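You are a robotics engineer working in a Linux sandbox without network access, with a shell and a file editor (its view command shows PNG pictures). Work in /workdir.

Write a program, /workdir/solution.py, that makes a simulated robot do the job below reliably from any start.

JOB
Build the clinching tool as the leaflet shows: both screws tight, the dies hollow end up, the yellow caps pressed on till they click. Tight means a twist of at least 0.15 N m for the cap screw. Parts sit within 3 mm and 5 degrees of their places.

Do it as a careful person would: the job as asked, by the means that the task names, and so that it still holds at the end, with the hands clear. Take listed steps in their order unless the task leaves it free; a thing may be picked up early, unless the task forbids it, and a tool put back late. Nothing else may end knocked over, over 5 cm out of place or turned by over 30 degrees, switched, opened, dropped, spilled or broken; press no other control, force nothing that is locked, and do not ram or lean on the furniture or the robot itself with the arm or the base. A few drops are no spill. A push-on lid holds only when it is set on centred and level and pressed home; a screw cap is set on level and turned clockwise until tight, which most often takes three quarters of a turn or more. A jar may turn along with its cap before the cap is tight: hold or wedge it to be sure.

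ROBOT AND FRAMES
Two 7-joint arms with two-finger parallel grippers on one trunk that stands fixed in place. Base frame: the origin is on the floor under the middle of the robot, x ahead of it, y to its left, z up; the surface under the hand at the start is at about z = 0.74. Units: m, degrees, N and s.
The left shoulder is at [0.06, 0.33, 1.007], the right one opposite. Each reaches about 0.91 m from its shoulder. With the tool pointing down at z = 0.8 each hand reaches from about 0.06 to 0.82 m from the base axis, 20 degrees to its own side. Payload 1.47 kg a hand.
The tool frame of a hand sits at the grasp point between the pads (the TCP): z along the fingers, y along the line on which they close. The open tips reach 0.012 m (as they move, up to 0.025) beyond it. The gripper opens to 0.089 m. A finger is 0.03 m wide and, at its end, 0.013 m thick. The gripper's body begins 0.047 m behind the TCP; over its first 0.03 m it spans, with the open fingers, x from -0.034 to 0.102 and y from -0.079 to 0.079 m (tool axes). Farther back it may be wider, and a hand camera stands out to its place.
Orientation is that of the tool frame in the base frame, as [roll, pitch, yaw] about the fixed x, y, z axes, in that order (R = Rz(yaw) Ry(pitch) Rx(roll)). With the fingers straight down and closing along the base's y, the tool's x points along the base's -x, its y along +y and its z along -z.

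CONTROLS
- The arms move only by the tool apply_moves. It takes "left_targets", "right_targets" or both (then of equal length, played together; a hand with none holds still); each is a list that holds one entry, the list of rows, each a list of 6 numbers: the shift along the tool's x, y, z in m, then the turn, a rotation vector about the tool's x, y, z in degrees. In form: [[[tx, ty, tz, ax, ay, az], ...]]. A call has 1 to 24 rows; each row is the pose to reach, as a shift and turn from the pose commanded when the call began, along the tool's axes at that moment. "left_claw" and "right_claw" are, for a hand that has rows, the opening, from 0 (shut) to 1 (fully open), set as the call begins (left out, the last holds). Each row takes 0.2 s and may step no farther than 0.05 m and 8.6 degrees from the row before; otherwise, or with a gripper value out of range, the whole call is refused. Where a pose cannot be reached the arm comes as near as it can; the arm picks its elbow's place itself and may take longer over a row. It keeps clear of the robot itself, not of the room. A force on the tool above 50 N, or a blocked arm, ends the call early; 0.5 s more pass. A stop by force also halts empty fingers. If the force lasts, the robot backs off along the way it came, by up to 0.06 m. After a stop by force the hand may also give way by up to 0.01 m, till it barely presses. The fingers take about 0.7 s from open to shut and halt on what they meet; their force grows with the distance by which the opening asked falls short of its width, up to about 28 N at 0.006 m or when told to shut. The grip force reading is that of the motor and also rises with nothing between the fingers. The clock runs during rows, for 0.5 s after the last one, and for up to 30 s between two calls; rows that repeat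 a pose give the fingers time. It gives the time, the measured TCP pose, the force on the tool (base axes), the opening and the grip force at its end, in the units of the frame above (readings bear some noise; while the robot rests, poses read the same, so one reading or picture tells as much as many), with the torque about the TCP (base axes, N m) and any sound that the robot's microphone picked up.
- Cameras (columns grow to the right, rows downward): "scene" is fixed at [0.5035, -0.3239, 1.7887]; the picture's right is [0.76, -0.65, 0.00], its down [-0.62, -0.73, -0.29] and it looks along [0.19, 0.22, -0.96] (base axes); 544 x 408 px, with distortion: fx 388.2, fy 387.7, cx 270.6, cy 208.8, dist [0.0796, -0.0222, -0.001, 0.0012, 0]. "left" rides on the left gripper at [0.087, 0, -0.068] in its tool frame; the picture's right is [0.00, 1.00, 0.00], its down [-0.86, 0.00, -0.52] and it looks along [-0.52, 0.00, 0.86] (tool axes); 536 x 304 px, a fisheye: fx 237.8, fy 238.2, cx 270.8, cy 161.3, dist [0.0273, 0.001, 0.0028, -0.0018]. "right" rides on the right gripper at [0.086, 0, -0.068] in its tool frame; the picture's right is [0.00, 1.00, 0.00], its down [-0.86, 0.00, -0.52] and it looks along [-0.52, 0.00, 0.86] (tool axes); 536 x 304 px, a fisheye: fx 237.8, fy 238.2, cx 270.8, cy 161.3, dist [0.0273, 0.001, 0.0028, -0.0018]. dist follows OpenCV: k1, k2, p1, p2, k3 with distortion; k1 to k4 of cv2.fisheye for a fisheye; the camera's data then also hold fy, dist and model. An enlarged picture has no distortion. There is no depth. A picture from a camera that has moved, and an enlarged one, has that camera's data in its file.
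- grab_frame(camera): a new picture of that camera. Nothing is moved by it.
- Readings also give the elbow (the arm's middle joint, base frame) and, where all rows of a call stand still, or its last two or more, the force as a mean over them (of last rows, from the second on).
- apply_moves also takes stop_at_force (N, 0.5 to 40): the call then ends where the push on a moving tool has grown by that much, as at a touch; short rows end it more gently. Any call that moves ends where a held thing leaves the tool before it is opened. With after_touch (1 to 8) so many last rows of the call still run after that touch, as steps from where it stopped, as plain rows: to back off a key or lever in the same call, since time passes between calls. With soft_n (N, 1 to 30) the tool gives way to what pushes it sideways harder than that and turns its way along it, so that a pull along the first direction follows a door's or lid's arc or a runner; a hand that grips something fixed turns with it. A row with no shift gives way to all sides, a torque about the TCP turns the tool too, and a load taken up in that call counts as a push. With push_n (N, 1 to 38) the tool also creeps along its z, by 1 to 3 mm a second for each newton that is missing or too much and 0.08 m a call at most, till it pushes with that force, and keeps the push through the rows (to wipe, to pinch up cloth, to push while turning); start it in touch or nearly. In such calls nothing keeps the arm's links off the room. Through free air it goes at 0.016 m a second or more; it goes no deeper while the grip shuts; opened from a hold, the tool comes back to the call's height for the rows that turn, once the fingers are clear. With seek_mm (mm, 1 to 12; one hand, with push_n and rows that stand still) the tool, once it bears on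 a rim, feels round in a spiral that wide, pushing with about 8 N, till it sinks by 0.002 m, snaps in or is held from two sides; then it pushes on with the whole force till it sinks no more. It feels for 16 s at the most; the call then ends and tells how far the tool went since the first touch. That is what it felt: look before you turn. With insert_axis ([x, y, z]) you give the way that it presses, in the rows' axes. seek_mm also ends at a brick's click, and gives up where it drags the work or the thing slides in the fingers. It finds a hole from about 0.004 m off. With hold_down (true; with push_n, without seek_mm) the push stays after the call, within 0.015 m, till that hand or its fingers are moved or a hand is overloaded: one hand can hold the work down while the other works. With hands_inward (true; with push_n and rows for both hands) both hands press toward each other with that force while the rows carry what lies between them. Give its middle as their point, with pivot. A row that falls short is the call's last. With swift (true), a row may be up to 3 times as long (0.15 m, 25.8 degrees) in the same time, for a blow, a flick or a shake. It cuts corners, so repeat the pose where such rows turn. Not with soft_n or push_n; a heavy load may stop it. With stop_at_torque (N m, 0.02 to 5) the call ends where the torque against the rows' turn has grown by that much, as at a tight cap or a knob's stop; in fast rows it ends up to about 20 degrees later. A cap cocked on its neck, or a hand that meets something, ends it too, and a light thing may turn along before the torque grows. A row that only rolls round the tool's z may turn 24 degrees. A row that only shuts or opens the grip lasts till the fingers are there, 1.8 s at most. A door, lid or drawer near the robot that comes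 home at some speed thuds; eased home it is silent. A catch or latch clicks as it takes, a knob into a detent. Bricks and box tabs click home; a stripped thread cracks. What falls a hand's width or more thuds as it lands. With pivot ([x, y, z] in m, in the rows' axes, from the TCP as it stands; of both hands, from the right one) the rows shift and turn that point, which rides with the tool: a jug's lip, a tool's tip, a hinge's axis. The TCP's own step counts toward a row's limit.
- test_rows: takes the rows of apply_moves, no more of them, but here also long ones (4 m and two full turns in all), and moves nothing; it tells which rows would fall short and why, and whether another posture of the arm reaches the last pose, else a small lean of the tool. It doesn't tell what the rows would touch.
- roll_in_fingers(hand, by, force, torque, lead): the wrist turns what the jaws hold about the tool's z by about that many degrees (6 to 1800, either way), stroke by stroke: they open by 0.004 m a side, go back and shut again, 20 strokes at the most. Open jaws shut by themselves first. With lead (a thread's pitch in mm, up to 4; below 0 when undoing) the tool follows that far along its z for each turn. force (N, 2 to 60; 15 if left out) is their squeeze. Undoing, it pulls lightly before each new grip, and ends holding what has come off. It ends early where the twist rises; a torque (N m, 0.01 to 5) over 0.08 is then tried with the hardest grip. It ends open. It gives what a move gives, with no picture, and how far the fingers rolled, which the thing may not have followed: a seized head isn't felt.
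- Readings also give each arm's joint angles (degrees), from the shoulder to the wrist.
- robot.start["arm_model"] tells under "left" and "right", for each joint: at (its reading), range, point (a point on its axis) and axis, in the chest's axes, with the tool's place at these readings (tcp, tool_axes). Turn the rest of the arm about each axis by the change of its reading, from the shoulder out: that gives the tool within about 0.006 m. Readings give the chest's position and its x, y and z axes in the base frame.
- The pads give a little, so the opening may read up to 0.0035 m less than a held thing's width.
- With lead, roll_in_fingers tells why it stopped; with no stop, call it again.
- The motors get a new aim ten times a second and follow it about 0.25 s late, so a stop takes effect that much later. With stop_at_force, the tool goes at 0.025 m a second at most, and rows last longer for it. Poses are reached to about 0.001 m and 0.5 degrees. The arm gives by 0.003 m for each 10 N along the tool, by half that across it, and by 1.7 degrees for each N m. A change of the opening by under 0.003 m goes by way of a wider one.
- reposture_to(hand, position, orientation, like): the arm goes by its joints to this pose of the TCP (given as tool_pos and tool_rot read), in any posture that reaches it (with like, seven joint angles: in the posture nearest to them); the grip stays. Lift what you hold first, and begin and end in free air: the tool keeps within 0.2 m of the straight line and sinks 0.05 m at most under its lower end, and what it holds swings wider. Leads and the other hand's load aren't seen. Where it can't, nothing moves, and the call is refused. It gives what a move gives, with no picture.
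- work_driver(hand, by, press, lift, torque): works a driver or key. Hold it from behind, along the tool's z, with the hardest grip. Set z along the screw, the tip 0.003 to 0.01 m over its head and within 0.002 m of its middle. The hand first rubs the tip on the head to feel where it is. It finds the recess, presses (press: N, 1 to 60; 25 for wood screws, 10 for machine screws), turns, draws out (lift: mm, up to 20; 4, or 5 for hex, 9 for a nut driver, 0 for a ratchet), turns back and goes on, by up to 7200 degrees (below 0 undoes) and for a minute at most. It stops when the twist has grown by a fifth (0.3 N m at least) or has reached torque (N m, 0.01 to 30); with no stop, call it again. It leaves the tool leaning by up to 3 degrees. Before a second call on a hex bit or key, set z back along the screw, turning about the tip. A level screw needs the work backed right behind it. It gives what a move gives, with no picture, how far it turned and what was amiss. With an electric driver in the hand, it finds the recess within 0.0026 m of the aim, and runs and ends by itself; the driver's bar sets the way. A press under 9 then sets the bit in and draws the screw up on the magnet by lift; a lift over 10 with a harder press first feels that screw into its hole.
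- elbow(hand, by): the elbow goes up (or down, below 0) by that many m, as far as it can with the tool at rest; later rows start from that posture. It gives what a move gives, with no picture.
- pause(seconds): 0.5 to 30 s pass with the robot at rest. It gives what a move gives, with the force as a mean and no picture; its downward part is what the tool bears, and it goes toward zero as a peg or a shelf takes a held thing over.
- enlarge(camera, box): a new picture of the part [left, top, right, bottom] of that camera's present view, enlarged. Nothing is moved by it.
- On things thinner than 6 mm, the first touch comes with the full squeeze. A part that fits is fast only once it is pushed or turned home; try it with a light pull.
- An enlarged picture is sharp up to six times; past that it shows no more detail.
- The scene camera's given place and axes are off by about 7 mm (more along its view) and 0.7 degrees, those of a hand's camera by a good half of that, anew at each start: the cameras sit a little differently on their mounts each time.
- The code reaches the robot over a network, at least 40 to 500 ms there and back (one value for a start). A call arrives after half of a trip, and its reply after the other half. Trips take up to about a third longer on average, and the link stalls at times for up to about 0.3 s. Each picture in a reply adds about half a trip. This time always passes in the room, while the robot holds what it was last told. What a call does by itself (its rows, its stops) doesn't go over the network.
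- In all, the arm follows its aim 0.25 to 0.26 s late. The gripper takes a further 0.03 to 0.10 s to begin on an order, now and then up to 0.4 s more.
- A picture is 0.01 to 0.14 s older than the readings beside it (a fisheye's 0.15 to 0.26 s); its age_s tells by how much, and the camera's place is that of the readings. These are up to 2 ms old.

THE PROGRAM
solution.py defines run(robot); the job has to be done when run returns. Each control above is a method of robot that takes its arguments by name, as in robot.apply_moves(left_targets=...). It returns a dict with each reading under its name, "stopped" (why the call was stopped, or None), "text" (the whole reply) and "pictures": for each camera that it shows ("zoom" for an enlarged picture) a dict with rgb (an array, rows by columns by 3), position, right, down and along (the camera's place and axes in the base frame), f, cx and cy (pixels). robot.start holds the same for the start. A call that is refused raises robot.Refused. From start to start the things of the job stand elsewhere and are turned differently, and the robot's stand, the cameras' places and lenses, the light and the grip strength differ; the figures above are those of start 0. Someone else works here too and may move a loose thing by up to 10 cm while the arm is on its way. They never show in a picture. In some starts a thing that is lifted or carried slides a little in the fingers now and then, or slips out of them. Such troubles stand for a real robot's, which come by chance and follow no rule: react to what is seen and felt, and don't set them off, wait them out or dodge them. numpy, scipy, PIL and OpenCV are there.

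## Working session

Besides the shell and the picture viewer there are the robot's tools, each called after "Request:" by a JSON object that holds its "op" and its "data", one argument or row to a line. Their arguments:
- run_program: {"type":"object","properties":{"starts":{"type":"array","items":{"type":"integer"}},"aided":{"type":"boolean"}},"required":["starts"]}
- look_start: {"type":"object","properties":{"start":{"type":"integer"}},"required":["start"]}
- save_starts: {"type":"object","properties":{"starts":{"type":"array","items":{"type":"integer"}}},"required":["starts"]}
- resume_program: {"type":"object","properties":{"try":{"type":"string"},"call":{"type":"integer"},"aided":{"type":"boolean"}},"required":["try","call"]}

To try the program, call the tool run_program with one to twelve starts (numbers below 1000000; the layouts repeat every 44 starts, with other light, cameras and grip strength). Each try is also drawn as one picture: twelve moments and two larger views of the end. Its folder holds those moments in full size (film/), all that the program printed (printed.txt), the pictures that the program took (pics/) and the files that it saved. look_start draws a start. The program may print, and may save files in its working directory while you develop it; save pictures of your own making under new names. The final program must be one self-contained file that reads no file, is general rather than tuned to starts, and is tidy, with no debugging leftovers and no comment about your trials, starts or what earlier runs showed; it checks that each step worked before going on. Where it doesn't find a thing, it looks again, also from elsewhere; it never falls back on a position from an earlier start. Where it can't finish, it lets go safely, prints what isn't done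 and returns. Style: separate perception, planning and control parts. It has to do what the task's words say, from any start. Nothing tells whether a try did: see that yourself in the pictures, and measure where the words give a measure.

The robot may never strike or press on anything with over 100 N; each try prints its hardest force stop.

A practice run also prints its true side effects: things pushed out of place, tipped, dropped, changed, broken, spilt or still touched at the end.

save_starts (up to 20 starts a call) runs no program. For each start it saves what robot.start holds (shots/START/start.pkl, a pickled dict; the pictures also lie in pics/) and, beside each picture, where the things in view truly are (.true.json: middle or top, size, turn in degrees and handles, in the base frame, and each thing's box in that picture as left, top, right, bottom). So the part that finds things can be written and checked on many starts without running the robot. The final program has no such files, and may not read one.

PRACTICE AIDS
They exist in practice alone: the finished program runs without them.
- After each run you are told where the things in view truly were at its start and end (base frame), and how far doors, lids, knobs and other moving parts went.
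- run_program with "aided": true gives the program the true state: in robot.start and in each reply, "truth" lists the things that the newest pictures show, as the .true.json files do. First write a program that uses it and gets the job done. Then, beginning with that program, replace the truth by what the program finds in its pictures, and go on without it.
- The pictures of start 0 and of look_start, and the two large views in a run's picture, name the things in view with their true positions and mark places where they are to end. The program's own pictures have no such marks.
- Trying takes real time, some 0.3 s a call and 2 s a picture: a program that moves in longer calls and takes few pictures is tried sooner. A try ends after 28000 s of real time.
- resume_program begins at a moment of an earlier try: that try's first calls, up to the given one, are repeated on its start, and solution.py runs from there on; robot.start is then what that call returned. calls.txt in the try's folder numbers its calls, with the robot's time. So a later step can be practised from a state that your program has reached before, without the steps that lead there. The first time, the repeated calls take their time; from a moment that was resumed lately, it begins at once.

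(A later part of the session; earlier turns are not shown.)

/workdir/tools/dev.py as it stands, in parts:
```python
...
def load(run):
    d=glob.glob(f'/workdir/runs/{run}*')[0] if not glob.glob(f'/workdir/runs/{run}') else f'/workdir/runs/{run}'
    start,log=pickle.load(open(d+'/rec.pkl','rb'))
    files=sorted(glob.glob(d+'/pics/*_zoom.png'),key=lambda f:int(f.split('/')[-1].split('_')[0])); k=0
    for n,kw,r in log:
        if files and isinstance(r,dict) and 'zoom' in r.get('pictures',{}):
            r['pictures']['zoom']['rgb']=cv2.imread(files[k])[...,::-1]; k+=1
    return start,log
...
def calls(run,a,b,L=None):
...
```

```bash
cd /workdir; cat src/c_perception.py
```

```text
# ======================================================================================
# Perception: fits the models' edges to the pictures of the hand cameras
# ======================================================================================

TABLE_TINT = np.array([0.856, 1.0, 0.882], np.float32)      # the bench's green under white light
POSSIBLE, LIKELY, SURE = 0.28, 0.36, 0.64                   # qualities of a fit
GRAIN = np.float32(1 / 64)                                  # pictures are kept as whole multiples of this


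def packed(values):
    return np.int8(np.clip(np.round(values / GRAIN), -127, 127))


def grown(mask, by):
    return cv2.dilate(np.uint8(mask), np.ones((2 * by + 1,) * 2, np.uint8)) > 0


def closed(mask, by):
    return ~grown(~grown(mask, by), by)


def camera_axes(picture):
    """The stated axes of a picture's camera, with the rounding of their figures taken out."""
    left, _, right = np.linalg.svd(np.stack([picture[name] for name in ("right", "down", "along")], 1))
    return left @ right


class Camera:
    """What has been learnt about one hand's camera."""

    def __init__(self):
        self.mount = frame()        # its true pose, seen from its stated one
        self.balance = None         # gains that take out its colour cast


class View:
    """An enlarged picture, with the pose and opening of the hand that took it."""

    def __init__(self, picture, camera, tool, gap):
        self.camera, self.tool = camera, tool
        self.focal, self.middle = picture["f"], np.array([picture["cx"], picture["cy"]])
        self.stated = frame(mapped(tool, CAMERA_PLACE), camera_axes(picture))
        self.fingers = Thing(gripper_in_view(round(gap, 3)), tool)
        self.image = np.uint16(cv2.GaussianBlur(np.asarray(picture["rgb"], np.float32), (0, 0), 0.8) / GRAIN)
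        self.size = np.array(self.image.shape[1::-1])
        self._fields = {}
        if camera.balance is None:
            camera.balance = TABLE_TINT / self._table_colour()

    @property
    def pose(self):
        return self.stated @ self.camera.mount

    def project(self, points):
        seen = mapped(inverse(self.pose), points)
        return seen[..., :2] / np.maximum(seen[..., 2:], 1e-3) * self.focal + self.middle

    def contains(self, pixels, margin=3):
        return np.all((pixels >= margin) & (pixels < self.size - 1 - margin), -1)

    def at(self, layer, pixels):
        index = np.clip(pixels + 0.5, 0, self.size - 1).astype(np.int32)
        return layer[index[..., 1], index[..., 0]]

    def on_plane(self, pixels, height):
        rays = np.c_[(pixels - self.middle) / self.focal, np.ones(len(pixels))] @ axes(self.pose).T
        return origin(self.pose) + rays * (height - self.pose[2, 3]) / np.minimum(rays[:, 2:], -1e-3)

    def footprint(self, height):
        """What a coarse grid of pixels shows of a level."""
        return self.on_plane(np.indices((40, 30)).reshape(2, -1).T * self.size / [39, 29], height)

    def _table_colour(self):
        spots = combinations(np.arange(0.45, 0.85, 0.01), np.arange(-0.45, 0.45, 0.01), TABLE_HEIGHT)
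        pixels = self.project(np.column_stack(spots))
        colours = GRAIN * self.at(self.image, pixels[self.contains(pixels)]) + 1
        green = colours[:, 1] / (colours[:, 0] + colours[:, 2])
        colour = np.median(colours[green > np.median(green)], 0)
        return colour / colour[1]

    @cached_property
    def labels(self):
        """The colour class of every pixel."""
        red, green, blue = cv2.split(np.log(GRAIN * self.image * self.camera.balance + 6))
        warm, cool = red - green, blue - green
        labels = np.full(warm.shape, GREY, np.uint8)
        labels[(warm < -0.065) & (cool < -0.045)] = TABLE
        labels[(warm > 0) & (warm - cool > 0.085)] = BEIGE
        labels[(cool < -0.45) & (warm > -0.15)] = YELLOW
        labels[(cool > 0.18) & (cool - warm > 0.35)] = BLUE
        labels[(warm > 0.6) & (cool > -0.5)] = RED
        return labels

    @cached_property
    def edges(self):
        """Thin edges: how sure each is, and the cosine and sine of twice its normal's angle."""
        shade = np.sqrt(GRAIN * self.image + 10) * 20
        dx, dy = (cv2.Sobel(shade, cv2.CV_32F, *order, scale=1 / 8) for order in ((1, 0), (0, 1)))
        cosine, sine = np.mean(dx * dx - dy * dy, 2), np.mean(2 * dx * dy, 2)
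        power = np.hypot(cosine, sine) + 1e-6
        normal = np.arctan2(sine, cosine) / 2
        rows, columns = np.indices(power.shape, np.float32)
        beside = [cv2.remap(power, columns + s * np.cos(normal), rows + s * np.sin(normal), cv2.INTER_LINEAR)
                  for s in both(1)]
        floor = max(2.0, 5 * np.sqrt(np.median(power)))
        sure = np.where((power > np.maximum(*beside)) & (power > floor ** 2 / 4), power / (power + floor ** 2), 0)
        return packed(np.dstack([sure, sure * cosine / power, sure * sine / power]))

    def field(self, blur):
        """The edges' directions, smeared so that a near miss still scores."""
        if blur not in self._fields:
            self._fields[blur] = packed(cv2.GaussianBlur(GRAIN * self.edges[..., 1:], (0, 0), blur) * 2.3 * blur)
        return self._fields[blur]

    def silhouette(self, things, grow=0, above=0.0):
        """The pixels covered by those solids of some things that reach above a height."""
        mask = np.zeros(self.image.shape[:2], np.uint8)
        for thing in things:
            for hull in (mapped(thing.pose, solid.hull) for solid in thing.kind.shape.solids):
                if hull[:, 2].max() > above:
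                    corners = np.clip(self.project(hull), -20000, 20000)
                    cv2.fillConvexPoly(mask, cv2.convexHull(np.round(corners).astype(np.int32)), 1)
        return grown(mask, grow)

    def drawing(self, things, grow):
        """The pixels near the visible edges of some things."""
        mask = np.zeros(self.image.shape[:2], np.uint8)
        for thing in things:
            points, pixels, normals = self.outline(thing, [])
            ranges = np.linalg.norm(points - origin(self.pose), axis=1, keepdims=True)
            along = 0.6 * thing.kind.shape.spacing * self.focal / ranges * normals[:, ::-1] * [-1, 1]
            cv2.polylines(mask, np.round(np.stack([pixels - along, pixels + along], 1)).astype(np.int32), False, 1)
        return grown(mask, grow)

    def beyond(self, outline):
        """The pixels that look past the bench."""
        pixels = np.indices(self.size[::-1] // 4)[::-1].reshape(2, -1).T * 4
        coarse = inside(outline, self.on_plane(pixels, TABLE_HEIGHT)).reshape(self.size[::-1] // 4) < 0.005
        return cv2.resize(np.uint8(coarse), self.size.tolist()) > 0

    def sees(self, points, things):
        """Which points are in the picture and hidden neither by the things nor by the fingers."""
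        seen = self.contains(self.project(points))
        eye, middle = origin(self.pose), points.mean(0)
        spread = np.linalg.norm(points - middle, axis=1).max()
        for thing in [self.fingers, *things]:
            along = np.clip((thing.centre - middle) @ (eye - middle) / np.sum((eye - middle) ** 2), 0, 1)
            if np.linalg.norm(thing.centre - middle - along * (eye - middle)) < thing.kind.shape.radius + spread:
                back = inverse(thing.pose)
                seen[seen] = ~thing.kind.shape.hides(mapped(back, points[seen]), mapped(back, eye))
        return seen

    def outline(self, thing, others):
        """The visible edge points of a thing, their pixels, and the edges' normals there."""
        eye = mapped(inverse(thing.pose), origin(self.pose))
        points, directions, facing = thing.kind.shape.outline(eye[None])
        points, directions = mapped(thing.pose, points[0]), directions @ axes(thing.pose).T
        keep = facing[0] & (np.abs(angle(directions, points - origin(self.pose)) - 90) < 75)
        if keep.any():
            keep[keep] = self.sees(points[keep], [thing, *others])
        pixels = self.project(points[keep])
        along = unit(self.project(points[keep] + 1e-4 * directions[keep]) - pixels)
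        return points[keep], pixels, along[:, ::-1] * [-1, 1]

    def nearest_edges(self, pixels, normals, reach):
        """How far along each normal the likeliest edge lies, and how sure that edge is."""
        steps = np.arange(-reach - 1, reach + 1.1, 0.5)
        lines = pixels[:, None] + steps[:, None] * normals[:, None]
        along = normals[:, None, ::-1] * [-1, 1]
        profile = sum(GRAIN * cv2.remap(self.image, (lines + k * along).astype(np.float32), None, cv2.INTER_LINEAR,
                                        borderMode=cv2.BORDER_REPLICATE) for k in (-1.5, 0, 1.5)) / 3
        slope = np.linalg.norm(profile[:, 2:] - profile[:, :-2], axis=2)
        before, here, after, steps = slope[:, :-2], slope[:, 1:-1], slope[:, 2:], steps[2:-2]
        merit = ((here >= before) & (here > after)) * np.sqrt(here) * np.exp(-0.5 * (steps / (0.8 * reach)) ** 2)
        best = np.arange(len(pixels)), merit.argmax(1)
        bend = np.minimum(before[best] - 2 * here[best] + after[best], -1e-6)
        offsets = steps[best[1]] + np.clip(0.25 * (before[best] - after[best]) / bend, -0.5, 0.5)
        return offsets, (merit[best] > 0) * here[best] ** 2 / (here[best] ** 2 + 3.5 ** 2)


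def rough_scores(kind, poses, views, blur, samples=60):
    """How well each of many poses matches the pictures' edges, with nothing taken as hidden."""
    every = max(1, (len(kind.shape.creases) + len(kind.shape.flanks)) // samples) | 1
    total, count = np.zeros(len(poses)), np.zeros(len(poses))
    centres = mapped(poses, kind.shape.centre)
    for view in views:
        margin = -0.5 * kind.shape.radius * view.focal / np.linalg.norm(centres.mean(0) - origin(view.pose))
        within = np.flatnonzero(view.contains(view.project(centres), margin))
        for chunk in batches(within, 30000 // samples):
            local = inverse(view.pose) @ poses[chunk]
            points, directions, facing = kind.shape.outline(origin(inverse(local)), every)
            points, directions = mapped(local, points), directions @ axes(local).swapaxes(1, 2)
            flat = points[..., :2] / np.maximum(points[..., 2:], 1e-3)
            dx, dy = np.moveaxis(directions[..., :2] - flat * directions[..., 2:], -1, 0)
            pixels = flat * view.focal + view.middle
            facing &= view.contains(pixels)
            cosine, sine = np.moveaxis(GRAIN * view.at(view.field(blur), pixels), -1, 0)
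            agree = (cosine * (dy * dy - dx * dx) - sine * 2 * dx * dy) / (dx * dx + dy * dy + 0.02)
            total[chunk] += np.sum(np.minimum(agree, 1) * facing, 1)
            count[chunk] += facing.sum(1)
    return total / (count + 0.2 * samples)


def climb(thing, views, spread, count, blurs):
    """Moves a thing to the best of random nearby poses, in ever smaller steps."""
    chance = np.random.default_rng(0)
    for step, blur in enumerate(blurs):
        twists = chance.normal(size=(count, 6)) * spread * 0.6 ** step
        twists[0] = 0
        poses = twisted(thing.pose, twists, thing.centre)
        thing.pose = poses[np.argmax(rough_scores(thing.kind, poses, views, blur, 100))]


def refine(thing, views, others, spread, reaches, about=None):
    """Fits a thing's pose to the edges. It is expected within the spread (three shifts and three turns, along
    the axes of a frame and about its origin) of where it was. Returns the information that the edges hold on it."""
    about = frame(thing.centre) if about is None else about
    weight = np.kron(np.eye(2), axes(about)) / np.asarray(spread)
    # One more unknown for each picture: with its bevels, a loose part may look a little larger or smaller.
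    prior = block_diag(weight @ weight.T, np.eye(len(views)) / (0.001 if thing.kind.holds else 1e-7) ** 2)
    moved, information = np.zeros(len(prior)), np.zeros_like(prior)
    for reach in reaches:
        slopes, offsets, sure, pivot = [], [], [], origin(about) + moved[:3]
        for view, own in zip(views, np.eye(len(views))):
            points, pixels, normals = view.outline(thing, others)
            if len(points):
                seen = mapped(inverse(view.pose), points)
                pull = np.c_[normals, -np.sum(normals * seen[:, :2], 1) / seen[:, 2]] * view.focal / seen[:, 2:]
                pull = pull @ axes(view.pose).T
                growth = np.sum(pull * (points - thing.centre), 1) / thing.kind.shape.radius
                slopes.append(np.c_[pull, np.radians(np.cross(points - pivot, pull)), np.outer(growth, own)])
                for found, values in zip((offsets, sure), view.nearest_edges(pixels, normals, reach)):
                    found.append(values)
        if not slopes:
            break
        slopes, offsets, sure = map(np.concatenate, (slopes, offsets, sure))
        step = np.zeros(len(prior))
        for scale in np.array([3, 2, 1, 1, 1]) * max(0.35, reach / 6):
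            trust = sure / (1 + ((offsets - slopes @ step) / scale) ** 2)
            information = slopes.T @ (slopes * trust[:, None])
            step = np.linalg.solve(information + prior, slopes.T @ (trust * offsets) - prior @ moved)
        thing.pose = twisted(thing.pose, step[:6], pivot)
        moved[:6] += step[:6]
    return information[:6, :6]


def support(thing, views, others):
    """From 0 to 1, how well the pictures bear a thing out; and the share of its edges that they show."""
    shape, found, tinted = thing.kind.shape, [], []
    colours = thing.kind.colours[:1 if thing.kind.holds else None]
    skin, bare = mapped(thing.pose, shape.skin[:, 0]), shape.skin[:, 0, 2] < thing.kind.bare
    for view in views:
        points, pixels, normals = view.outline(thing, others)
        if len(points):
            slack = max(1.0, 0.0004 * view.focal / np.linalg.norm(thing.centre - origin(view.pose)))
            doubled = np.stack([normals[:, 0] ** 2 - normals[:, 1] ** 2, 2 * normals[:, 0] * normals[:, 1]], 1)
            across = np.linspace(-slack, slack, 5)[:, None] * normals[:, None]
            near = GRAIN * view.at(view.edges, pixels[:, None] + across)
            agree = np.sum(near[..., 1:] * doubled[:, None], -1)
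            found.extend(np.max(np.where(agree > 0.6 * near[..., 0], near[..., 0], 0), 1))
            keep = angle(shape.skin[:, 1] @ axes(thing.pose).T, origin(view.pose) - skin) < 70
            keep[keep] = view.sees(skin[keep], [thing, *others])
            labels = view.at(view.labels, view.project(skin[keep]))
            right = np.where(bare[keep], labels == GREY, np.isin(labels, colours))
            tinted.extend(right + 0.4 * (labels == TABLE) * (GREY in colours))      # steel mirrors the bench
    shown = len(found) / len(shape.creases)
    if shown < 0.12 or not tinted:
        return 0.0, 0.0
    return float(np.mean(found) * min(1, np.mean(tinted) / 0.55)), shown


def quality(thing, views, others):
    return support(thing, views, others)[0]
< truncated lines 274-324 >
...ns(pixels)
    _, patches, sizes, _ = cv2.connectedComponentsWithStats(green)
    largest = 1 + np.argmax(sizes[1:, cv2.CC_STAT_AREA])
    corners = cv2.boxPoints(cv2.minAreaRect(grid[patches == largest, :2].astype(np.float32)))
    return cv2.convexHull(corners)[:, 0].astype(float)


def inside(outline, points):
    """How far within a convex outline the points lie, in the plan."""
    inward = unit(np.roll(outline, -1, 0) - outline)[:, ::-1] * [-1, 1]
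    return np.min(points[..., :2] @ inward.T - np.sum(outline * inward, 1), -1)


def resting(kind, roll, yaws, level):
    """Poses of a thing that lies on a level surface, with its middle over the frame's origin."""
    poses = turn("z", yaws) @ turn("x", roll)
    lift = level - mapped(turn("x", roll), kind.shape.hull)[:, 2].min()
    return shifted(poses, lift * UP - mapped(poses, kind.shape.centre) * [1, 1, 0])


class Clues:
    """The pixels that may show one more thing of a kind, on a level or at any height.
    Those behind which it may hide, and those beyond the bench, say nothing."""

    def __init__(self, kind, views, known, outline, level=np.inf):
        self.views, self.layers = views, []
        self.doubt = 0.1 if level < np.inf else 0.6         # counts like so many pictures against
        for view in views:
            plain = [thing for thing in known if thing.kind.deck and view.contains(view.project(thing.centre), -400)]
            alike = view.silhouette([thing for thing in plain if thing.kind.colours[0] in kind.colours], 3)
            hidden = view.silhouette(plain, 3, level + 0.005)
            hidden |= view.silhouette([view.fingers, *set(known) - set(plain)], 3)
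            likely = np.isin(view.labels, kind.colours) & ~alike
            strange = grown(GRAIN * view.edges[..., 0] > 0.7, 1) & ~view.drawing(plain, 3)
            if GREY in kind.colours:
                likely |= strange
            if kind.holds:      # in front of what has its colour, only edges give it away
                width = int(kind.holds[0].width / 2 * view.focal / (view.pose[2, 3] - TABLE_HEIGHT))
                likely |= alike & closed(strange, width)
                hidden |= view.beyond(outline)
            self.layers.append(np.int8(np.where(hidden, -1, closed(likely, 2))))

    def agreement(self, spots, offsets):
        """For each spot and each set of offsets from it, the share of those points that the clues bear out."""
        votes, voters = np.zeros((2, len(spots), offsets.shape[-3]))
        for view, layer in zip(self.views, self.layers):
            within = np.flatnonzero(view.contains(view.project(spots), -20))
            for chunk in batches(within, 50000 // np.prod(offsets.shape[-3:-1])):
                pixels = view.project(spots[chunk, None, None] + (offsets if offsets.ndim == 3 else offsets[chunk]))
                vote = np.where(view.contains(pixels), view.at(layer, pixels), -1)
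                votes[chunk] += np.sum(vote > 0, -1)
                voters[chunk] += np.sum(vote >= 0, -1)
        return votes / (voters + self.doubt * offsets.shape[-2])

    def spots(self, height, pitch, where, least):
        """The points of a level grid on which most of the pictures agree."""
        seen = (view.on_plane(np.argwhere(layer > 0)[:, ::-1], height) for view, layer in zip(self.views, self.layers))
        cells = np.unique(np.concatenate([np.unique(np.round(spots[:, :2] / pitch) @ [1, 1j]) for spots in seen]))
        spots = np.c_[cells.real * pitch, cells.imag * pitch, np.full(len(cells), height)]
        spots = spots[where(spots)]
        return spots[self.agreement(spots, np.zeros((1, 1, 3)))[:, 0] > least]


def guesses_at_rest(kind, clues, where, level):
    """Sets of poses at rest on a surface, at which the top of a thing of a kind would cover the clues."""
    shape = kind.shape
    pitch = np.clip(shape.radius / 22, 0.002, 0.014)
    for roll in kind.rolls:
        span = 360 if roll % 180 else kind.period or 1
        stances = resting(kind, roll, np.arange(0, span, np.degrees(2 * pitch / shape.radius)), level)
        sky = axes(stances[0]).T @ UP
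        tops = kind.coat[(kind.coat[:, 1] @ sky > 0.5) & ~shape.hides(kind.coat[:, 0], 1000 * sky), 0]
        tops = mapped(stances, tops[np.linspace(0, len(tops) - 1, 13).astype(int)])
        anchors = tops[:, np.argmin(np.linalg.norm(tops[0, :, :2], axis=1))]
        spots = clues.spots(anchors[0, 2], pitch, where, 0.6)
        spots = spots[::len(spots) * len(stances) // 150000 + 1]
        hull = mapped(stances[0], shape.hull)
        compass = mapped(turn("z", np.arange(0, 360, 45)), [1, 0, 0])
        beside = compass * (np.max(hull @ compass.T, 0)[:, None] + 0.012) + hull[:, 2].mean() * UP
        cover = clues.agreement(spots, tops - anchors[:, None]).ravel()
        margin = clues.agreement(spots, mapped(stances @ inverse(stances[0]), beside) - anchors[:, None]).ravel()
        best = np.argsort(0.5 * margin - cover)[:4000]
        spot, stance = np.divmod(best[cover[best] > 0.45], len(stances))
        if len(spot):
            yield shifted(stances[stance], spots[spot] - anchors[stance])


def guesses_anyhow(kind, clues, where):
    """Sets of poses of any slant and height at which a thing of a kind would fill the clues, bred from random ones."""
    shape, chance = kind.shape, np.random.default_rng(0)
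    pitch = np.clip(shape.radius / 10, 0.003, 0.008)
    spots = np.concatenate([clues.spots(TABLE_HEIGHT + rise, pitch, where, 0.63)
                            for rise in np.arange(0.005, 0.11 + shape.radius, pitch)])
    if not len(spots):
        return
    skin = kind.coat[chance.choice(len(kind.coat), 24, replace=False)]
    body, halo = skin[:, 0] - 0.002 * skin[:, 1], skin[:, 0] + 0.01 * skin[:, 1]
    poses = frame(chance.choice(spots, 15000), Rotation.random(15000, chance).as_matrix())
    poses = poses @ frame(-chance.choice(body, 15000))
    for spread in 1, 0.6, 0.35, 0.2:
        centres = mapped(poses, shape.centre)
        samples = np.stack([mapped(poses, body), mapped(poses, halo)], 1)
        merit = clues.agreement(centres, samples - centres[:, None, None]) @ [1, -0.5]
        merit -= 100 * np.maximum(TABLE_HEIGHT - np.minimum(samples[:, 0, :, 2].min(1), poses[:, 2, 3]), 0)
        best = np.argsort(-merit)[:2000]
        merit = merit[best] + rough_scores(kind, poses[best], clues.views, 5)
        ends = mapped(poses[best], shape.hull[[0, -1]]).reshape(-1, 6)
        poses = np.repeat(poses[best[peaks(merit, ends, spread * shape.radius / 4, 60)]], 100, 0)
        twists = chance.normal(size=(len(poses), 6)) * spread * np.repeat([0.002 + shape.radius / 12, 12], 3)
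        centres = mapped(poses, shape.centre) + twists[:, :3]
        poses = frame(centres, rotation(twists[:, 3:]) @ axes(poses)) @ frame(-shape.centre)
    yield poses


def peaks(scores, places, apart, count):
    """The indices of the best scores whose places are some way apart."""
    scores, chosen = scores.copy(), []
    while len(chosen) < count and scores.max() > -np.inf:
        chosen.append(np.argmax(scores))
        scores[np.linalg.norm(places - places[chosen[-1]], axis=1) < apart] = -np.inf
    return chosen


def rested(thing, level):
    """The pose nearest to a thing's own in which it lies still on a level surface."""
    up, rolls = axes(thing.pose).T @ UP, np.radians(thing.kind.rolls)
    side = unit(up * [not thing.kind.period, 1, 0] + [0, 1e-6, 0])
    ups = np.outer(np.sin(rolls), side) + np.outer(np.cos(rolls), UP)
    pose = twisted(thing.pose, np.r_[0, 0, 0, swing(axes(thing.pose) @ ups[np.argmax(ups @ up)], UP)], thing.centre)
    return shifted(pose, (level - mapped(pose, thing.kind.shape.hull)[:, 2].min()) * UP)


def end_for_end(thing):
    middle = origin(thing.kind.deck.pose) if thing.kind.deck else thing.kind.shape.centre
    return Thing(thing.kind, thing.pose @ frame(2 * middle) @ turn("x", 180))


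def faced(thing, views, others):
    """A thing, or the same end for end if the pictures show its hollow or its shank on the other side."""
    def net(thing):
        score, shown = support(thing, views, others)
        return (score - 0.45) * shown

    if thing.kind in (DIE, CAP):
        views = [view for view in views if abs(z_axis(thing.pose) @ unit(origin(view.pose) - thing.centre)) > 0.55]
    elif thing.kind is not PLATE:
        return thing
    return end_for_end(thing) if net(end_for_end(thing)) > net(thing) + 0.04 else thing


def shunt(thing, views):
    """Moves a slab along its length to where its ends match best. Its sides look the same all along."""
    if thing.kind.deck:
        poses = thing.pose @ frame(np.outer(np.linspace(-0.2, 0.2, 61), [thing.kind.shape.radius, 0, 0]))
        thing.pose = poses[np.argmax(rough_scores(thing.kind, poses, views, 1.5, 400))]


def slide(thing, views, others, level):
    """A copy of a thing, laid on a surface and fitted there."""
    thing = Thing(thing.kind, rested(thing, level))
    reach = max(0.002, thing.kind.shape.radius / 30)
    climb(thing, views, [reach, reach, 0, 0, 0, np.degrees(reach / thing.kind.shape.radius)], 120, (5, 3, 1.5))
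    shunt(thing, views)
    refine(thing, views, others, [0.005, 0.005, 1e-5, 0.001, 0.001, 10], (3, 2, 2))
    return faced(thing, views, others)


def loosen(thing, views, others):
    """A copy of a thing, fitted with its height and its slant left free."""
    radius, results = thing.kind.shape.radius, []
    sway = min(10, np.degrees(0.012 / radius))
    for reach, blurs in (0.4, (1.5, 1.5, 1.5)), (1, (5, 5, 3, 3, 1.5)):
        free = Thing(thing.kind, thing.pose)
        climb(free, views, reach * np.array([0.002, 0.002, 0.001 + radius / 20, sway, sway, 3]), 300, blurs)
        shunt(free, views)
        refine(free, views, others, [0.005, 0.005, 0.003, sway, sway, 10], (3, 2, 2))
        results.append((evidence(free, views, others), free))
    return faced(ranked(results)[0][1], views, others)


def settle(thing, views, others, level):
    """The best fit near a rough pose: at rest on the surface, the other way round, or leaning on something."""
    merit = partial(evidence, views=views, others=others)
    best = slide(thing, views, others, level)
    if thing.kind in (SCREW, PILLAR):
        best = max(best, slide(end_for_end(best), views, others, level), key=merit)
    if thing.kind.holds and len(views) > 1:
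        free = loosen(thing if merit(thing) > 0.8 * merit(best) else best, views, others)
        if merit(free) > 1.1 * merit(best):
            return free
    return best


def showing(views, thing):
    near = [view for view in views if view.contains(view.project(thing.centre), -40)]
    return near[::len(near) // 7 + 1]


def rated(thing, views, known, outline):
    """How credible a thing is that has just been found, and the thing."""
    near = showing(views, thing)
    score, shown = support(thing, near, known)
    if thing.kind.holds:
        score *= min(1, shown / 0.5) * isolation(thing, near, known, outline) * possibility(thing, known)
        score *= inside(outline, mapped(thing.pose, thing.kind.balance * UP)) > -0.01
    return score, thing


def shortlist(kind, guesses, views, count):
    """The things, some from each set of poses, that match the edges best."""
    rough = []
    for poses in guesses:
        scores = rough_scores(kind, poses, views, 3 if kind.shape.radius > 0.04 else 1.5)
        rough += [(scores[best], Thing(kind, poses[best]))
                  for best in peaks(scores, mapped(poses, kind.shape.centre), 0.25 * kind.shape.radius, count)]
    rough = ranked(rough)[:count + 2 * len(kind.rolls)]
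    return [thing for score, thing in rough if score > max(0.05, 0.4 * rough[0][0])]


def search_at_rest(kind, views, known, outline, where, level):
    """The most credible thing of a kind on a level surface, rated."""
    views = [view for view in views if where(view.footprint(level)).any()]
    if not views:
        return 0.0, None
    guesses = guesses_at_rest(kind, Clues(kind, views, known, outline, level), where, level)
    rough = ranked(rated(slide(thing, showing(views, thing), known, level), views, known, outline)
                   for thing in shortlist(kind, guesses, views, 4))
    results = [(0.0, None)]
    for _, thing in rough[:4]:
        if results[-1][0] < SURE:
            results.append(rated(settle(thing, showing(views, thing), known, level), views, known, outline))
    return ranked(results)[0]


def search_anyhow(kind, views, known, outline, where):
    """The most credible thing of a kind that leans on others or is stuck in them, rated."""
    rough = shortlist(kind, guesses_anyhow(kind, Clues(kind, views, known, outline), where), views, 6)
    if kind in (SCREW, PILLAR):
        rough += [end_for_end(thing) for thing in rough[:3]]
    fits = [loosen(thing, showing(views, thing), known) for thing in rough]
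    return ranked([(0.0, None)] + [rated(thing, views, known, outline) for thing in fits])[0]


def ranked(scored):
    return sorted(scored, key=lambda entry: -entry[0])


def calibrate(base, views, others, passes):
    """Finds the base's pose and how each camera truly sits, from views of the base from several places."""
    cameras = list(dict.fromkeys(view.camera for view in views))
    prior = np.diag(np.r_[0.02, 0.02, 0.00002, 0.01, 0.01, 5, np.tile([0.004] * 3 + [0.4] * 3, len(cameras))] ** -2.0)
    for reaches in passes:
        mounts = [np.r_[origin(camera.mount), rotation_vector(axes(camera.mount))] for camera in cameras]
        normal, target = prior.copy(), -prior @ np.concatenate([np.zeros(6), *mounts])
        for view in views:
            seen = Thing(BASE, base.pose)
            information = refine(seen, [view], others, [0.01, 0.01, 0.01, 1.5, 1.5, 3], reaches)
            if quality(seen, [view], others) < 0.45:
                continue
            offset = np.r_[seen.centre - base.centre, rotation_vector(axes(seen.pose) @ axes(base.pose).T)]
            # A camera that sits otherwise than assumed shows the base moved the opposite way.
            lever = np.radians(np.cross(np.eye(3), base.centre - origin(view.pose))).T
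            mounting = np.block([[np.eye(3), lever], [np.zeros((3, 3)), np.eye(3)]])
            mounting = mounting @ np.kron(np.eye(2), axes(view.pose))
            design = np.zeros((6, len(prior)))
            column = 6 + 6 * cameras.index(view.camera)
            design[:, :6], design[:, column:column + 6] = np.eye(6), -mounting
            jitter = mounting @ np.diag(np.repeat([0.00015, 0.02], 3) ** 2) @ mounting.T
            weight = information @ np.linalg.inv(np.eye(6) + jitter @ information)
            normal += design.T @ weight @ design
            target += design.T @ weight @ offset
        step = np.linalg.solve(normal, target)
        base.pose = twisted(base.pose, step[:6], base.centre)
        for camera, change in zip(cameras, step[6:].reshape(-1, 6)):
            camera.mount = camera.mount @ frame(change[:3], rotation(change[3:]))
```

```bash
cd /workdir; sed -n 1,70p runs/030_start44/trace.txt | cut -c1-170; python3 - <<'E'
exec(open('/workdir/tools/dev.py').read())
L=load('030_start44')
calls('',224,238,L)
E
```

```text
   8    14 discover leaflet [ 1.1097 -0.1532  0.8728] T0 q0.43 
   8    14 discover base [ 0.7208 -0.1447  0.7555] T0 q0.59 
  12    20 discover leaflet [ 1.0998 -0.1555  0.8728] T0 q0.67 
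  12    20 discover base [ 0.7204 -0.1443  0.7555] T0 q0.69 
  58    78 can_follow NO 
  95   122 track leaflet True q0.87 d(7.8 -1.9 -0.0)mm (0.0 -0.0 -1.4)deg 
  95   122 discover hex key [ 0.6895 -0.5321  0.8094] T1 q0.81 
  95   122 discover yellow cap [ 0.5879 -0.5023  0.7497] T0 q0.89 
  95   122 take_stock 18 things [62.2s]
 105   168 discover hex key [ 0.6892 -0.5319  0.8091] T1 q0.70 
 118   184 discover yellow cap [ 0.5877 -0.5021  0.7497] T0 q0.86 
 131   201 track key holder True q0.79 d(-0.2 0.2 0.0)mm (-0.0 -0.0 -0.0)deg 
 131   201 plan_move die block L c8.8 stage[0.67 0.14] T0 w40 b21 lean0/0 spin77/62 
 139   215 track die block True q0.92 d(0.8 0.2 -0.0)mm (-0.0 0.0 -0.1)deg 
 148   230 fit_in_hand q0.93 d(0.0 0.4 -0.1)mm (-0.1 -0.0 -0.0)deg 
 155   238 track die block True q0.91 d(-0.4 0.0 0.0)mm (-0.0 -0.0 0.0)deg 
 155   238 plan_move die block R c4.9 seat w40 b12 lean20/20 spin9/82 
 165   257 track die block True q0.92 d(-0.4 0.2 -0.0)mm (0.0 0.0 -0.0)deg 
 172   271 fit_in_hand q0.91 d(0.0 -0.1 -0.5)mm (0.0 0.2 0.0)deg 
 178   279 lower short 0.7 calls 3 F[-3.01 -0.8   1.37]  
 182   283 find_on_seat die block q0.93 d(0.0 -0.3 -0.2)mm (-0.1 0.0 -0.0)deg 
 182   283 plan_move cap screw R c4.6 seat w13 b6 lean30/30 spin9/-17 
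 188   290 track cap screw True q0.84 d(0.4 -0.2 0.0)mm (0.0 0.0 -0.0)deg 
 193   299 TROUBLE the cap screw has slipped out of the fingers 
 193   299 recover done 
 208   316 find_on_seat cap screw none 
 208   316 discover cap screw [ 0.702  -0.0019  0.7457] T83 q0.44 [10.1s]
 221   339 find_on_seat cap screw none 
 221   339 discover cap screw [ 7.021e-01 -4.000e-04  7.457e-01] T83 q0.54 [6.7s]
 221   339 plan_move cap screw L c19.2 stage[0.59 0.  ] T83 w33 b7 lean10/10 spin125/-54 
 230   367 track cap screw True q0.63 d(0.7 0.4 -0.1)mm (-0.0 -0.0 0.2)deg 
 235   376 TROUBLE the cap screw could not be gripped 
 235   376 recover done 
 253   398 find_on_seat cap screw none 
 253   398 discover cap screw [ 0.6921 -0.0034  0.7457] T83 q0.52 [15.2s]
 265   427 find_on_seat cap screw none 
 265   427 discover cap screw [ 0.6926 -0.0034  0.7457] T83 q0.56 [6.1s]
 265   427 plan_move cap screw L c20.5 stage[0.59 0.  ] T83 w33 b5 lean10/10 spin129/-54 
 271   440 track cap screw True q0.69 d(0.2 1.1 -0.1)mm (-0.0 -0.0 -0.7)deg 
 277   450 TROUBLE the cap screw could not be gripped 
 277   450 recover done 
 294   472 find_on_seat cap screw none 
 294   472 discover cap screw [ 0.6822 -0.0042  0.7457] T83 q0.50 [13.4s]
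 307   500 find_on_seat cap screw none 
 307   500 discover cap screw [ 0.6826 -0.0041  0.7457] T83 q0.57 [5.8s]
 307   500 plan_move cap screw R c18.8 stage[ 0.65 -0.42] T83 w33 b6 lean0/0 spin76/-82 
 316   526 track cap screw True q0.65 d(-0.4 0.6 -0.1)mm (-0.0 -0.0 -0.9)deg 
 324   544 fit_in_hand q0.51 d(-3.4 0.2 3.8)mm (-0.0 -23.8 0.6)deg 
 326   545 fit_in_hand q0.56 d(0.2 0.1 -0.2)mm (-0.1 0.5 0.3)deg 
 336   558 track cap screw True q0.57 d(0.4 -4.7 -0.0)mm (0.0 -0.0 -2.9)deg 
 336   558 plan_move cap screw R c11.3 seat w13 b3 lean53/30 spin17/-90 
 342   566 track cap screw True q0.67 d(0.1 0.4 -0.0)mm (0.0 -0.0 0.7)deg 
 351   582 fit_in_hand q0.57 d(0.7 0.2 0.6)mm (-0.1 0.4 0.0)deg 
 357   590 lower short -2.8 calls 3 F[ 0.06 -0.12 -0.19]  
 361   594 find_on_seat cap screw q0.84 d(0.3 -0.0 -0.5)mm (-0.0 0.2 -0.0)deg 
 361   594 plan_move cap screw L c6.7 seat w13 b7 lean40/40 spin-5/6 
 370   612 track cap screw True q0.92 d(0.4 -0.3 0.0)mm (0.0 0.0 0.0)deg 
 378   626 fit_in_hand q0.78 d(0.0 0.7 -0.4)mm (0.1 -0.4 -0.2)deg 
 383   633 lower short -1.9 calls 3 F[-0.34  0.45  1.52]  
 387   638 find_on_seat cap screw q0.85 d(-0.0 0.2 -0.0)mm (-0.1 0.0 0.0)deg 
 431   721 find_on_seat cap screw q0.86 d(0.2 0.2 -0.1)mm (-0.1 0.1 0.0)deg 
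 431   721 run_down calls 44 
 469   784 find_on_seat cap screw q0.82 d(-0.1 0.0 0.7)mm (-0.0 -0.0 0.0)deg 
 469   784 run_down calls 38 
 469   784 plan_key hex key R c3.1 seat w18 b30 lean9/9 spin-74/-74 
 474   790 track hex key True q0.84 d(0.1 -0.1 -0.0)mm (-0.2 -0.1 0.0)deg 
 483   808 fit_in_hand q0.75 d(-1.6 -0.4 -0.7)mm (0.2 -0.8 -0.0)deg 
 490   822 stroke False calls 10 peak 0.05 
 492   827 fit_in_hand q0.71 d(1.2 0.2 -0.3)mm (-0.0 0.5 0.1)deg 
 503   844 stroke True calls 13 peak 0.35 
224 355 r app 7 0.3844 -0.5504 1.1010 F-0.4 -0.1 0.1 Tz-0.01 g88.5/0 claw=1.0  
225 357 r rep 0 0.3795 -0.5497 1.1003 F0.2 0.1 0.0 Tz-0.02 g88.5/0   
226 test_rows {}
227 test_rows {}
228 364 l app 21 0.6964 0.1467 0.8815 F-0.8 0.2 -0.4 Tz-0.02 g44.9/0 claw=0.51  
229 367 l app 10 0.7037 -0.0035 0.8235 F0.1 0.1 -0.4 Tz0.01 g44.9/0 claw=0.51  
230 enlarge {}
231 368 l app 2 0.7027 -0.0032 0.8057 F0.9 -0.2 0.8 Tz0.04 g44.9/0   
232 371 l app 10 0.7032 -0.0033 0.7707 F-0.2 -0.1 -0.7 Tz0.02 g44.9/0 force=5  
233 372 l app 3 0.7050 -0.0029 0.7749 F2.2 1.0 4.4 Tz0.02 g8.2/23 claw=0.0  
234 374 l app 3 0.7049 -0.0029 0.7751 F0.4 -0.9 0.7 Tz0.00 g45.1/0 claw=0.51  
235 376 l app 4 0.6996 -0.0039 0.8199 F-1.0 -0.2 -0.3 Tz0.00 g45.1/0   
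236 test_rows {}
237 test_rows {}
238 377 l app 2 0.7009 -0.0034 0.8800 F-0.6 -0.3 -0.4 Tz0.04 g45.1/0   
```

```bash
cd /workdir; grep -n "punch plate" runs/030_start58/trace.txt | cut -c1-170; echo; grep -n "punch plate" runs/030_start61/trace.txt | cut -c1-170; echo; grep -h "plan_move punch plate" runs/02[5689]*/trace.txt runs/030*/trace.txt | cut -c1-150
```

```text
6:  87   120 discover punch plate [ 0.4931 -0.1792  0.761 ] T111 q0.68 [11.6s]
10: 109   190 discover punch plate [ 0.4932 -0.1793  0.761 ] T111 q0.71 [4.7s]
98: 625  1212 plan_move punch plate R c10.3 stage[0.4  0.27] T36 w22 b24 lean21/54 spin-91/-33 [7.0s]
99: 631  1228 track punch plate True q0.70 d(-0.5 -0.9 0.0)mm (0.0 0.0 0.0)deg 
100: 639  1246 TROUBLE the punch plate has slipped out of the fingers 
102: 658  1278 find_on_seat punch plate none 
103: 658  1278 discover punch plate [0.4338 0.2337 0.7659] T36 q0.82 [5.9s]
104: 658  1278 plan_move punch plate L c1.8 seat w22 b25 lean16/20 spin40/47 
105: 662  1291 track punch plate True q0.96 d(0.3 0.1 -0.0)mm (0.0 -0.0 -0.0)deg 
108: 680  1320 find_on_seat punch plate q0.77 d(0.1 -0.3 -1.6)mm (-0.1 -0.0 0.0)deg 
125: 764  1454 find_on_seat punch plate q0.84 d(0.4 0.2 0.4)mm (0.0 0.2 -0.0)deg 

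6:  90   115 discover punch plate [ 0.3733 -0.1873  0.7597] T115 q0.58 [21.4s]
10: 114   185 discover punch plate [ 0.3731 -0.1893  0.761 ] T111 q0.74 [4.5s]
116: 758  1245 plan_move punch plate R c17.1 stage[0.36 0.28] T36 w22 b11 lean21/54 spin89/96 [6.7s]
118: 761  1245 plan_move punch plate R c17.3 stage[ 0.67 -0.47] T36 w22 b11 lean21/54 spin89/87 [5.9s]
119: 766  1263 track punch plate True q0.67 d(-0.0 0.1 0.0)mm (0.0 0.0 -0.0)deg 
120: 775  1277 TROUBLE the punch plate has slipped out of the fingers 
122: 790  1300 find_on_seat punch plate none 
123: 790  1300 discover punch plate [ 0.5458 -0.4517  0.7742] T49 q0.96 [4.0s]
124: 801  1324 find_on_seat punch plate none 
125: 801  1324 discover punch plate [ 0.5474 -0.4602  0.7659] T36 q0.85 [4.1s]
126: 801  1324 plan_move punch plate R c1.9 seat w22 b25 lean16/20 spin-69/-38 
127: 807  1335 track punch plate True q0.87 d(-0.2 0.3 -0.0)mm (0.0 0.0 0.0)deg 
130: 824  1364 find_on_seat punch plate q0.82 d(0.0 0.2 -0.4)mm (-0.0 0.1 0.1)deg 
141: 888  1453 find_on_seat punch plate q0.85 d(0.2 -0.5 -0.4)mm (0.1 0.1 0.1)deg 

 568  1008 plan_move punch plate R c2.7 seat w22 b19 lean20/20 spin-1/18 
 144   274 plan_move punch plate R c5.8 stage[ 0.58 -0.4 ] T36 w22 b25 lean17/16 spin1/10 [21.2s]
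 649  1312 plan_move punch plate R c1.8 seat w22 b23 lean26/10 spin11/-44 
 484   882 plan_move punch plate R c1.3 seat w22 b20 lean11/10 spin75/-43 [3.4s]
 494   969 plan_move punch plate R c10.3 stage[0.4  0.27] T36 w22 b24 lean21/54 spin-92/-33 [24.0s]
 516  1031 plan_move punch plate L c1.8 seat w22 b25 lean16/20 spin44/47 
 570  1108 plan_move punch plate R c0.8 seat w44 b32 lean10/10 spin1/61 
 517  1023 plan_move punch plate R c17.1 stage[0.36 0.28] T36 w22 b11 lean21/54 spin89/96 [20.9s]
 520  1023 plan_move punch plate R c17.3 stage[ 0.67 -0.47] T36 w22 b11 lean21/54 spin89/87 [20.0s]
 544  1103 plan_move punch plate R c2.0 seat w22 b25 lean16/20 spin-70/-52 
 691  1199 plan_move punch plate R c3.5 seat w22 b20 lean4/40 spin-12/-52 
 986  2003 plan_move punch plate R c2.0 seat w22 b25 lean16/20 spin-83/-47 
 545  1009 plan_move punch plate R c0.5 seat w44 b32 lean0/0 spin16/37 [3.7s]
 611  1116 plan_move punch plate R c1.1 seat w22 b20 lean14/10 spin5/-9 [4.1s]
 580  1088 plan_move punch plate R c2.2 seat w22 b25 lean22/20 spin47/-52 [3.2s]
 542  1013 plan_move punch plate L c1.8 seat w22 b25 lean16/20 spin43/38 [3.3s]
 459   838 plan_move punch plate R c1.8 seat w22 b25 lean15/20 spin53/-51 [3.4s]
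 561  1170 plan_move punch plate R c0.7 seat w22 b25 lean12/0 spin-2/-9 
 529   941 plan_move punch plate R c0.5 seat w22 b25 lean0/0 spin4/-9 [3.2s]
 141   269 plan_move punch plate R c6.1 stage[ 0.62 -0.34] T36 w22 b25 lean17/16 spin79/1 [13.3s]
 586  1155 plan_move punch plate R c1.8 seat w22 b23 lean26/10 spin2/-50 
 571  1016 plan_move punch plate R c0.5 seat w22 b25 lean0/0 spin10/-10 
 132   226 plan_move punch plate R c6.3 stage[ 0.74 -0.4 ] T36 w22 b25 lean16/16 spin110/7 [5.5s]
 667  1186 plan_move punch plate R c2.4 seat w22 b25 lean16/20 spin7/133 
 561  1053 plan_move punch plate L c0.5 seat w22 b25 lean0/0 spin-17/-18 
 572   992 plan_move punch plate R c2.3 seat w22 b23 lean11/30 spin-28/-60 
 558  1004 plan_move punch plate L c0.5 seat w22 b25 lean1/0 spin6/4 
 671  1278 plan_move punch plate R c1.3 seat w22 b20 lean15/10 spin39/-47 
 772  1429 plan_move punch plate R c2.1 seat w22 b23 lean6/30 spin3/-62 
 143   247 plan_move punch plate R c6.1 stage[ 0.62 -0.34] T36 w22 b25 lean17/16 spin79/1 [11.6s]
 580  1037 plan_move punch plate R c1.8 seat w22 b23 lean26/10 spin1/-50 
 794  1328 plan_move punch plate R c2.7 seat w22 b19 lean20/20 spin-1/18 
 270   470 plan_move punch plate R c5.8 stage[ 0.64 -0.4 ] T36 w22 b25 lean17/16 spin1/9 [6.2s]
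 640  1130 plan_move punch plate R c1.8 seat w22 b23 lean26/10 spin10/-44 
 676  1129 plan_move punch plate R c2.0 seat w22 b25 lean16/20 spin-83/-47 
 625  1212 plan_move punch plate R c10.3 stage[0.4  0.27] T36 w22 b24 lean21/54 spin-91/-33 [7.0s]
 658  1278 plan_move punch plate L c1.8 seat w22 b25 lean16/20 spin40/47 
 488   785 plan_move punch plate R c0.8 seat w44 b32 lean10/10 spin1/61 
 758  1245 plan_move punch plate R c17.1 stage[0.36 0.28] T36 w22 b11 lean21/54 spin89/96 [6.7s]
 761  1245 plan_move punch plate R c17.3 stage[ 0.67 -0.47] T36 w22 b11 lean21/54 spin89/87 [5.9s]
 801  1324 plan_move punch plate R c1.9 seat w22 b25 lean16/20 spin-69/-38 
 543   867 plan_move punch plate R c3.5 seat w22 b20 lean4/40 spin-12/-52 
 517   845 plan_move punch plate R c2.1 seat w22 b25 lean21/20 spin47/-52 
```

```bash
cd /workdir; python3 - <<'E'
exec(open('/workdir/tools/dev.py').read())
calls('030_start58',631,640)
print()
calls('030_start61',766,776)
print()
calls('025_start14',498,514)
E
grep -h TROUBLE runs/02[5689]*/trace.txt runs/030*/trace.txt | cut -c12-100 | sort | uniq -c | sort -rn
```

```text
631 enlarge {}
632 1229 r app 2 0.4952 -0.2208 0.8144 F0.4 -0.3 0.1 Tz0.03 g33.7/0   
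633 1232 r app 12 0.4934 -0.2047 0.7709 F0.1 0.4 -1.0 Tz0.00 g33.7/0 force=5  
634 1233 r app 2 0.4933 -0.2049 0.7723 F-0.2 -0.2 0.8 Tz0.00 g33.7/0   
635 1234 r app 2 0.4947 -0.2046 0.7715 F0.1 -0.1 -1.0 Tz-0.02 g33.7/0   
636 1236 r app 3 0.4950 -0.2046 0.7727 F-1.2 -0.1 5.2 Tz0.07 g21.9/28 claw=0.0  
637 1238 r app 5 0.4948 -0.2037 0.7841 F0.1 0.1 -4.9 Tz0.00 g21.9/28 force=14  
638 1243 r app 21 0.4790 0.1507 0.9547 F-0.6 -0.5 -3.9 Tz0.05 g21.9/28   
639 1246 r app 13 0.4106 0.2765 0.8125 F0.4 0.6 0.5 Tz0.00 g0.2/23  the held thing left the tool; the comman 
640 test_rows {}

766 enlarge {}
767 1264 r app 2 0.3741 -0.2226 0.8091 F0.4 0.0 0.2 Tz-0.03 g34.0/0   
768 1265 r app 2 0.3743 -0.2239 0.8086 F-0.5 -0.4 0.2 Tz-0.01 g34.0/0   
769 1268 r app 10 0.3755 -0.2243 0.7702 F0.2 0.2 0.3 Tz-0.02 g34.0/0 force=5  
770 1269 r app 2 0.3735 -0.2236 0.7714 F0.2 -0.5 -0.4 Tz0.02 g34.0/0   
771 1270 r app 2 0.3748 -0.2245 0.7714 F0.9 0.3 -0.6 Tz0.00 g34.0/0   
772 1271 r app 2 0.3737 -0.2234 0.7718 F0.2 0.3 0.4 Tz-0.01 g34.0/0   
773 1272 r app 3 0.3739 -0.2234 0.7719 F0.6 -0.3 0.6 Tz0.02 g21.9/21 claw=0.0  
774 1274 r app 5 0.3736 -0.2233 0.7833 F0.0 0.3 -4.6 Tz-0.04 g21.9/21 force=14  
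775 1277 r app 21 0.4769 -0.2620 0.9429 F-0.2 -0.7 0.1 Tz-0.01 g0.1/17  the held thing left the tool; the comman thud
776 test_rows {}

498 1000 r app 21 0.5022 -0.1990 0.8938 F0.1 0.7 -0.2 Tz0.00 g33.7/0 claw=0.38  
499 1002 r app 8 0.4956 -0.2262 0.8348 F0.7 0.0 -0.4 Tz0.02 g33.7/0 claw=0.38  
500 enlarge {}
501 1004 r app 2 0.4956 -0.2183 0.8137 F-0.1 -0.2 0.1 Tz-0.01 g33.7/0   
502 1007 r app 11 0.4948 -0.2052 0.7726 F-0.6 -1.2 -0.5 Tz-0.02 g33.7/0 force=5  
503 1008 r app 2 0.4945 -0.2038 0.7717 F0.3 -0.1 0.1 Tz0.01 g33.7/0   
504 1009 r app 3 0.4945 -0.2040 0.7718 F-0.3 -0.6 0.1 Tz-0.08 g22.2/28 claw=0.0  
505 1011 r app 5 0.4943 -0.2035 0.7841 F0.2 0.3 -4.9 Tz-0.03 g22.2/28 force=14  
506 1016 r app 21 0.4784 0.1511 0.9538 F0.4 -0.2 -4.7 Tz0.02 g22.2/28   
507 1020 r app 13 0.4058 0.2768 0.8111 F-0.7 -0.1 -4.7 Tz0.06 g22.2/28   
508 enlarge {}
509 1022 r app 4 0.4079 0.2766 0.7981 F0.4 0.1 -4.8 Tz0.02 g22.2/27   
510 1023 r app 2 0.4075 0.2763 0.7981 F-0.4 -0.5 -4.7 Tz0.02 g22.2/28   
511 1024 r app 2 0.4067 0.2771 0.7991 F-0.2 0.3 -5.4 Tz-0.02 g22.2/28   
512 1026 r app 11 0.4067 0.2763 0.7928 F-0.3 -0.8 -2.4 Tz0.03 g22.2/29 force=3 the force on the tool changed by as much 
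513 1028 r app 3 0.4069 0.2764 0.7928 F-0.3 -0.3 -1.1 Tz0.12 g22.2/28   
514 1029 r app 3 0.4071 0.2764 0.7921 F-0.4 0.3 1.0 Tz-0.03 g34.5/0 claw=0.38  
     12 TROUBLE the die has slipped out of the fingers 
      6 TROUBLE the die did not stay where it was put 
      4 TROUBLE the spring has slipped out of the fingers 
      4 TROUBLE the cap screw has slipped out of the fingers
      3 TROUBLE the cap screw has slipped out of the fingers 
      3 TROUBLE the cap screw could not be gripped 
      3 TROUBLE no good grip on the yellow cap was found
      2 TROUBLE the yellow cap has slipped out of the fingers 
      2 TROUBLE the yellow cap did not stay where it was put 
      2 TROUBLE the spring is not where it was 
      2 TROUBLE the punch plate has slipped out of the fingers 
      2 TROUBLE the pillar has slipped out of the fingers 
      2 TROUBLE the hex key is not in its holder 
      2 TROUBLE the die block is not home 
      1 TROUBLE the yellow cap is not where it was 
      1 TROUBLE the yellow cap is not where it was
      1 TROUBLE the yellow cap has slipped out of the fingers
      1 TROUBLE the yellow cap could not be gripped 
      1 TROUBLE the yellow cap could not be gripped
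      1 TROUBLE the spring has slipped out of the fingers
      1 TROUBLE the spring could not be gripped 
      1 TROUBLE the pillar is not in its seat 
      1 TROUBLE the die is not where it was 
      1 TROUBLE the die is not where it was
      1 TROUBLE the die could not be gripped 
      1 TROUBLE the die block is not home
      1 TROUBLE the cap screw could not be gripped
```

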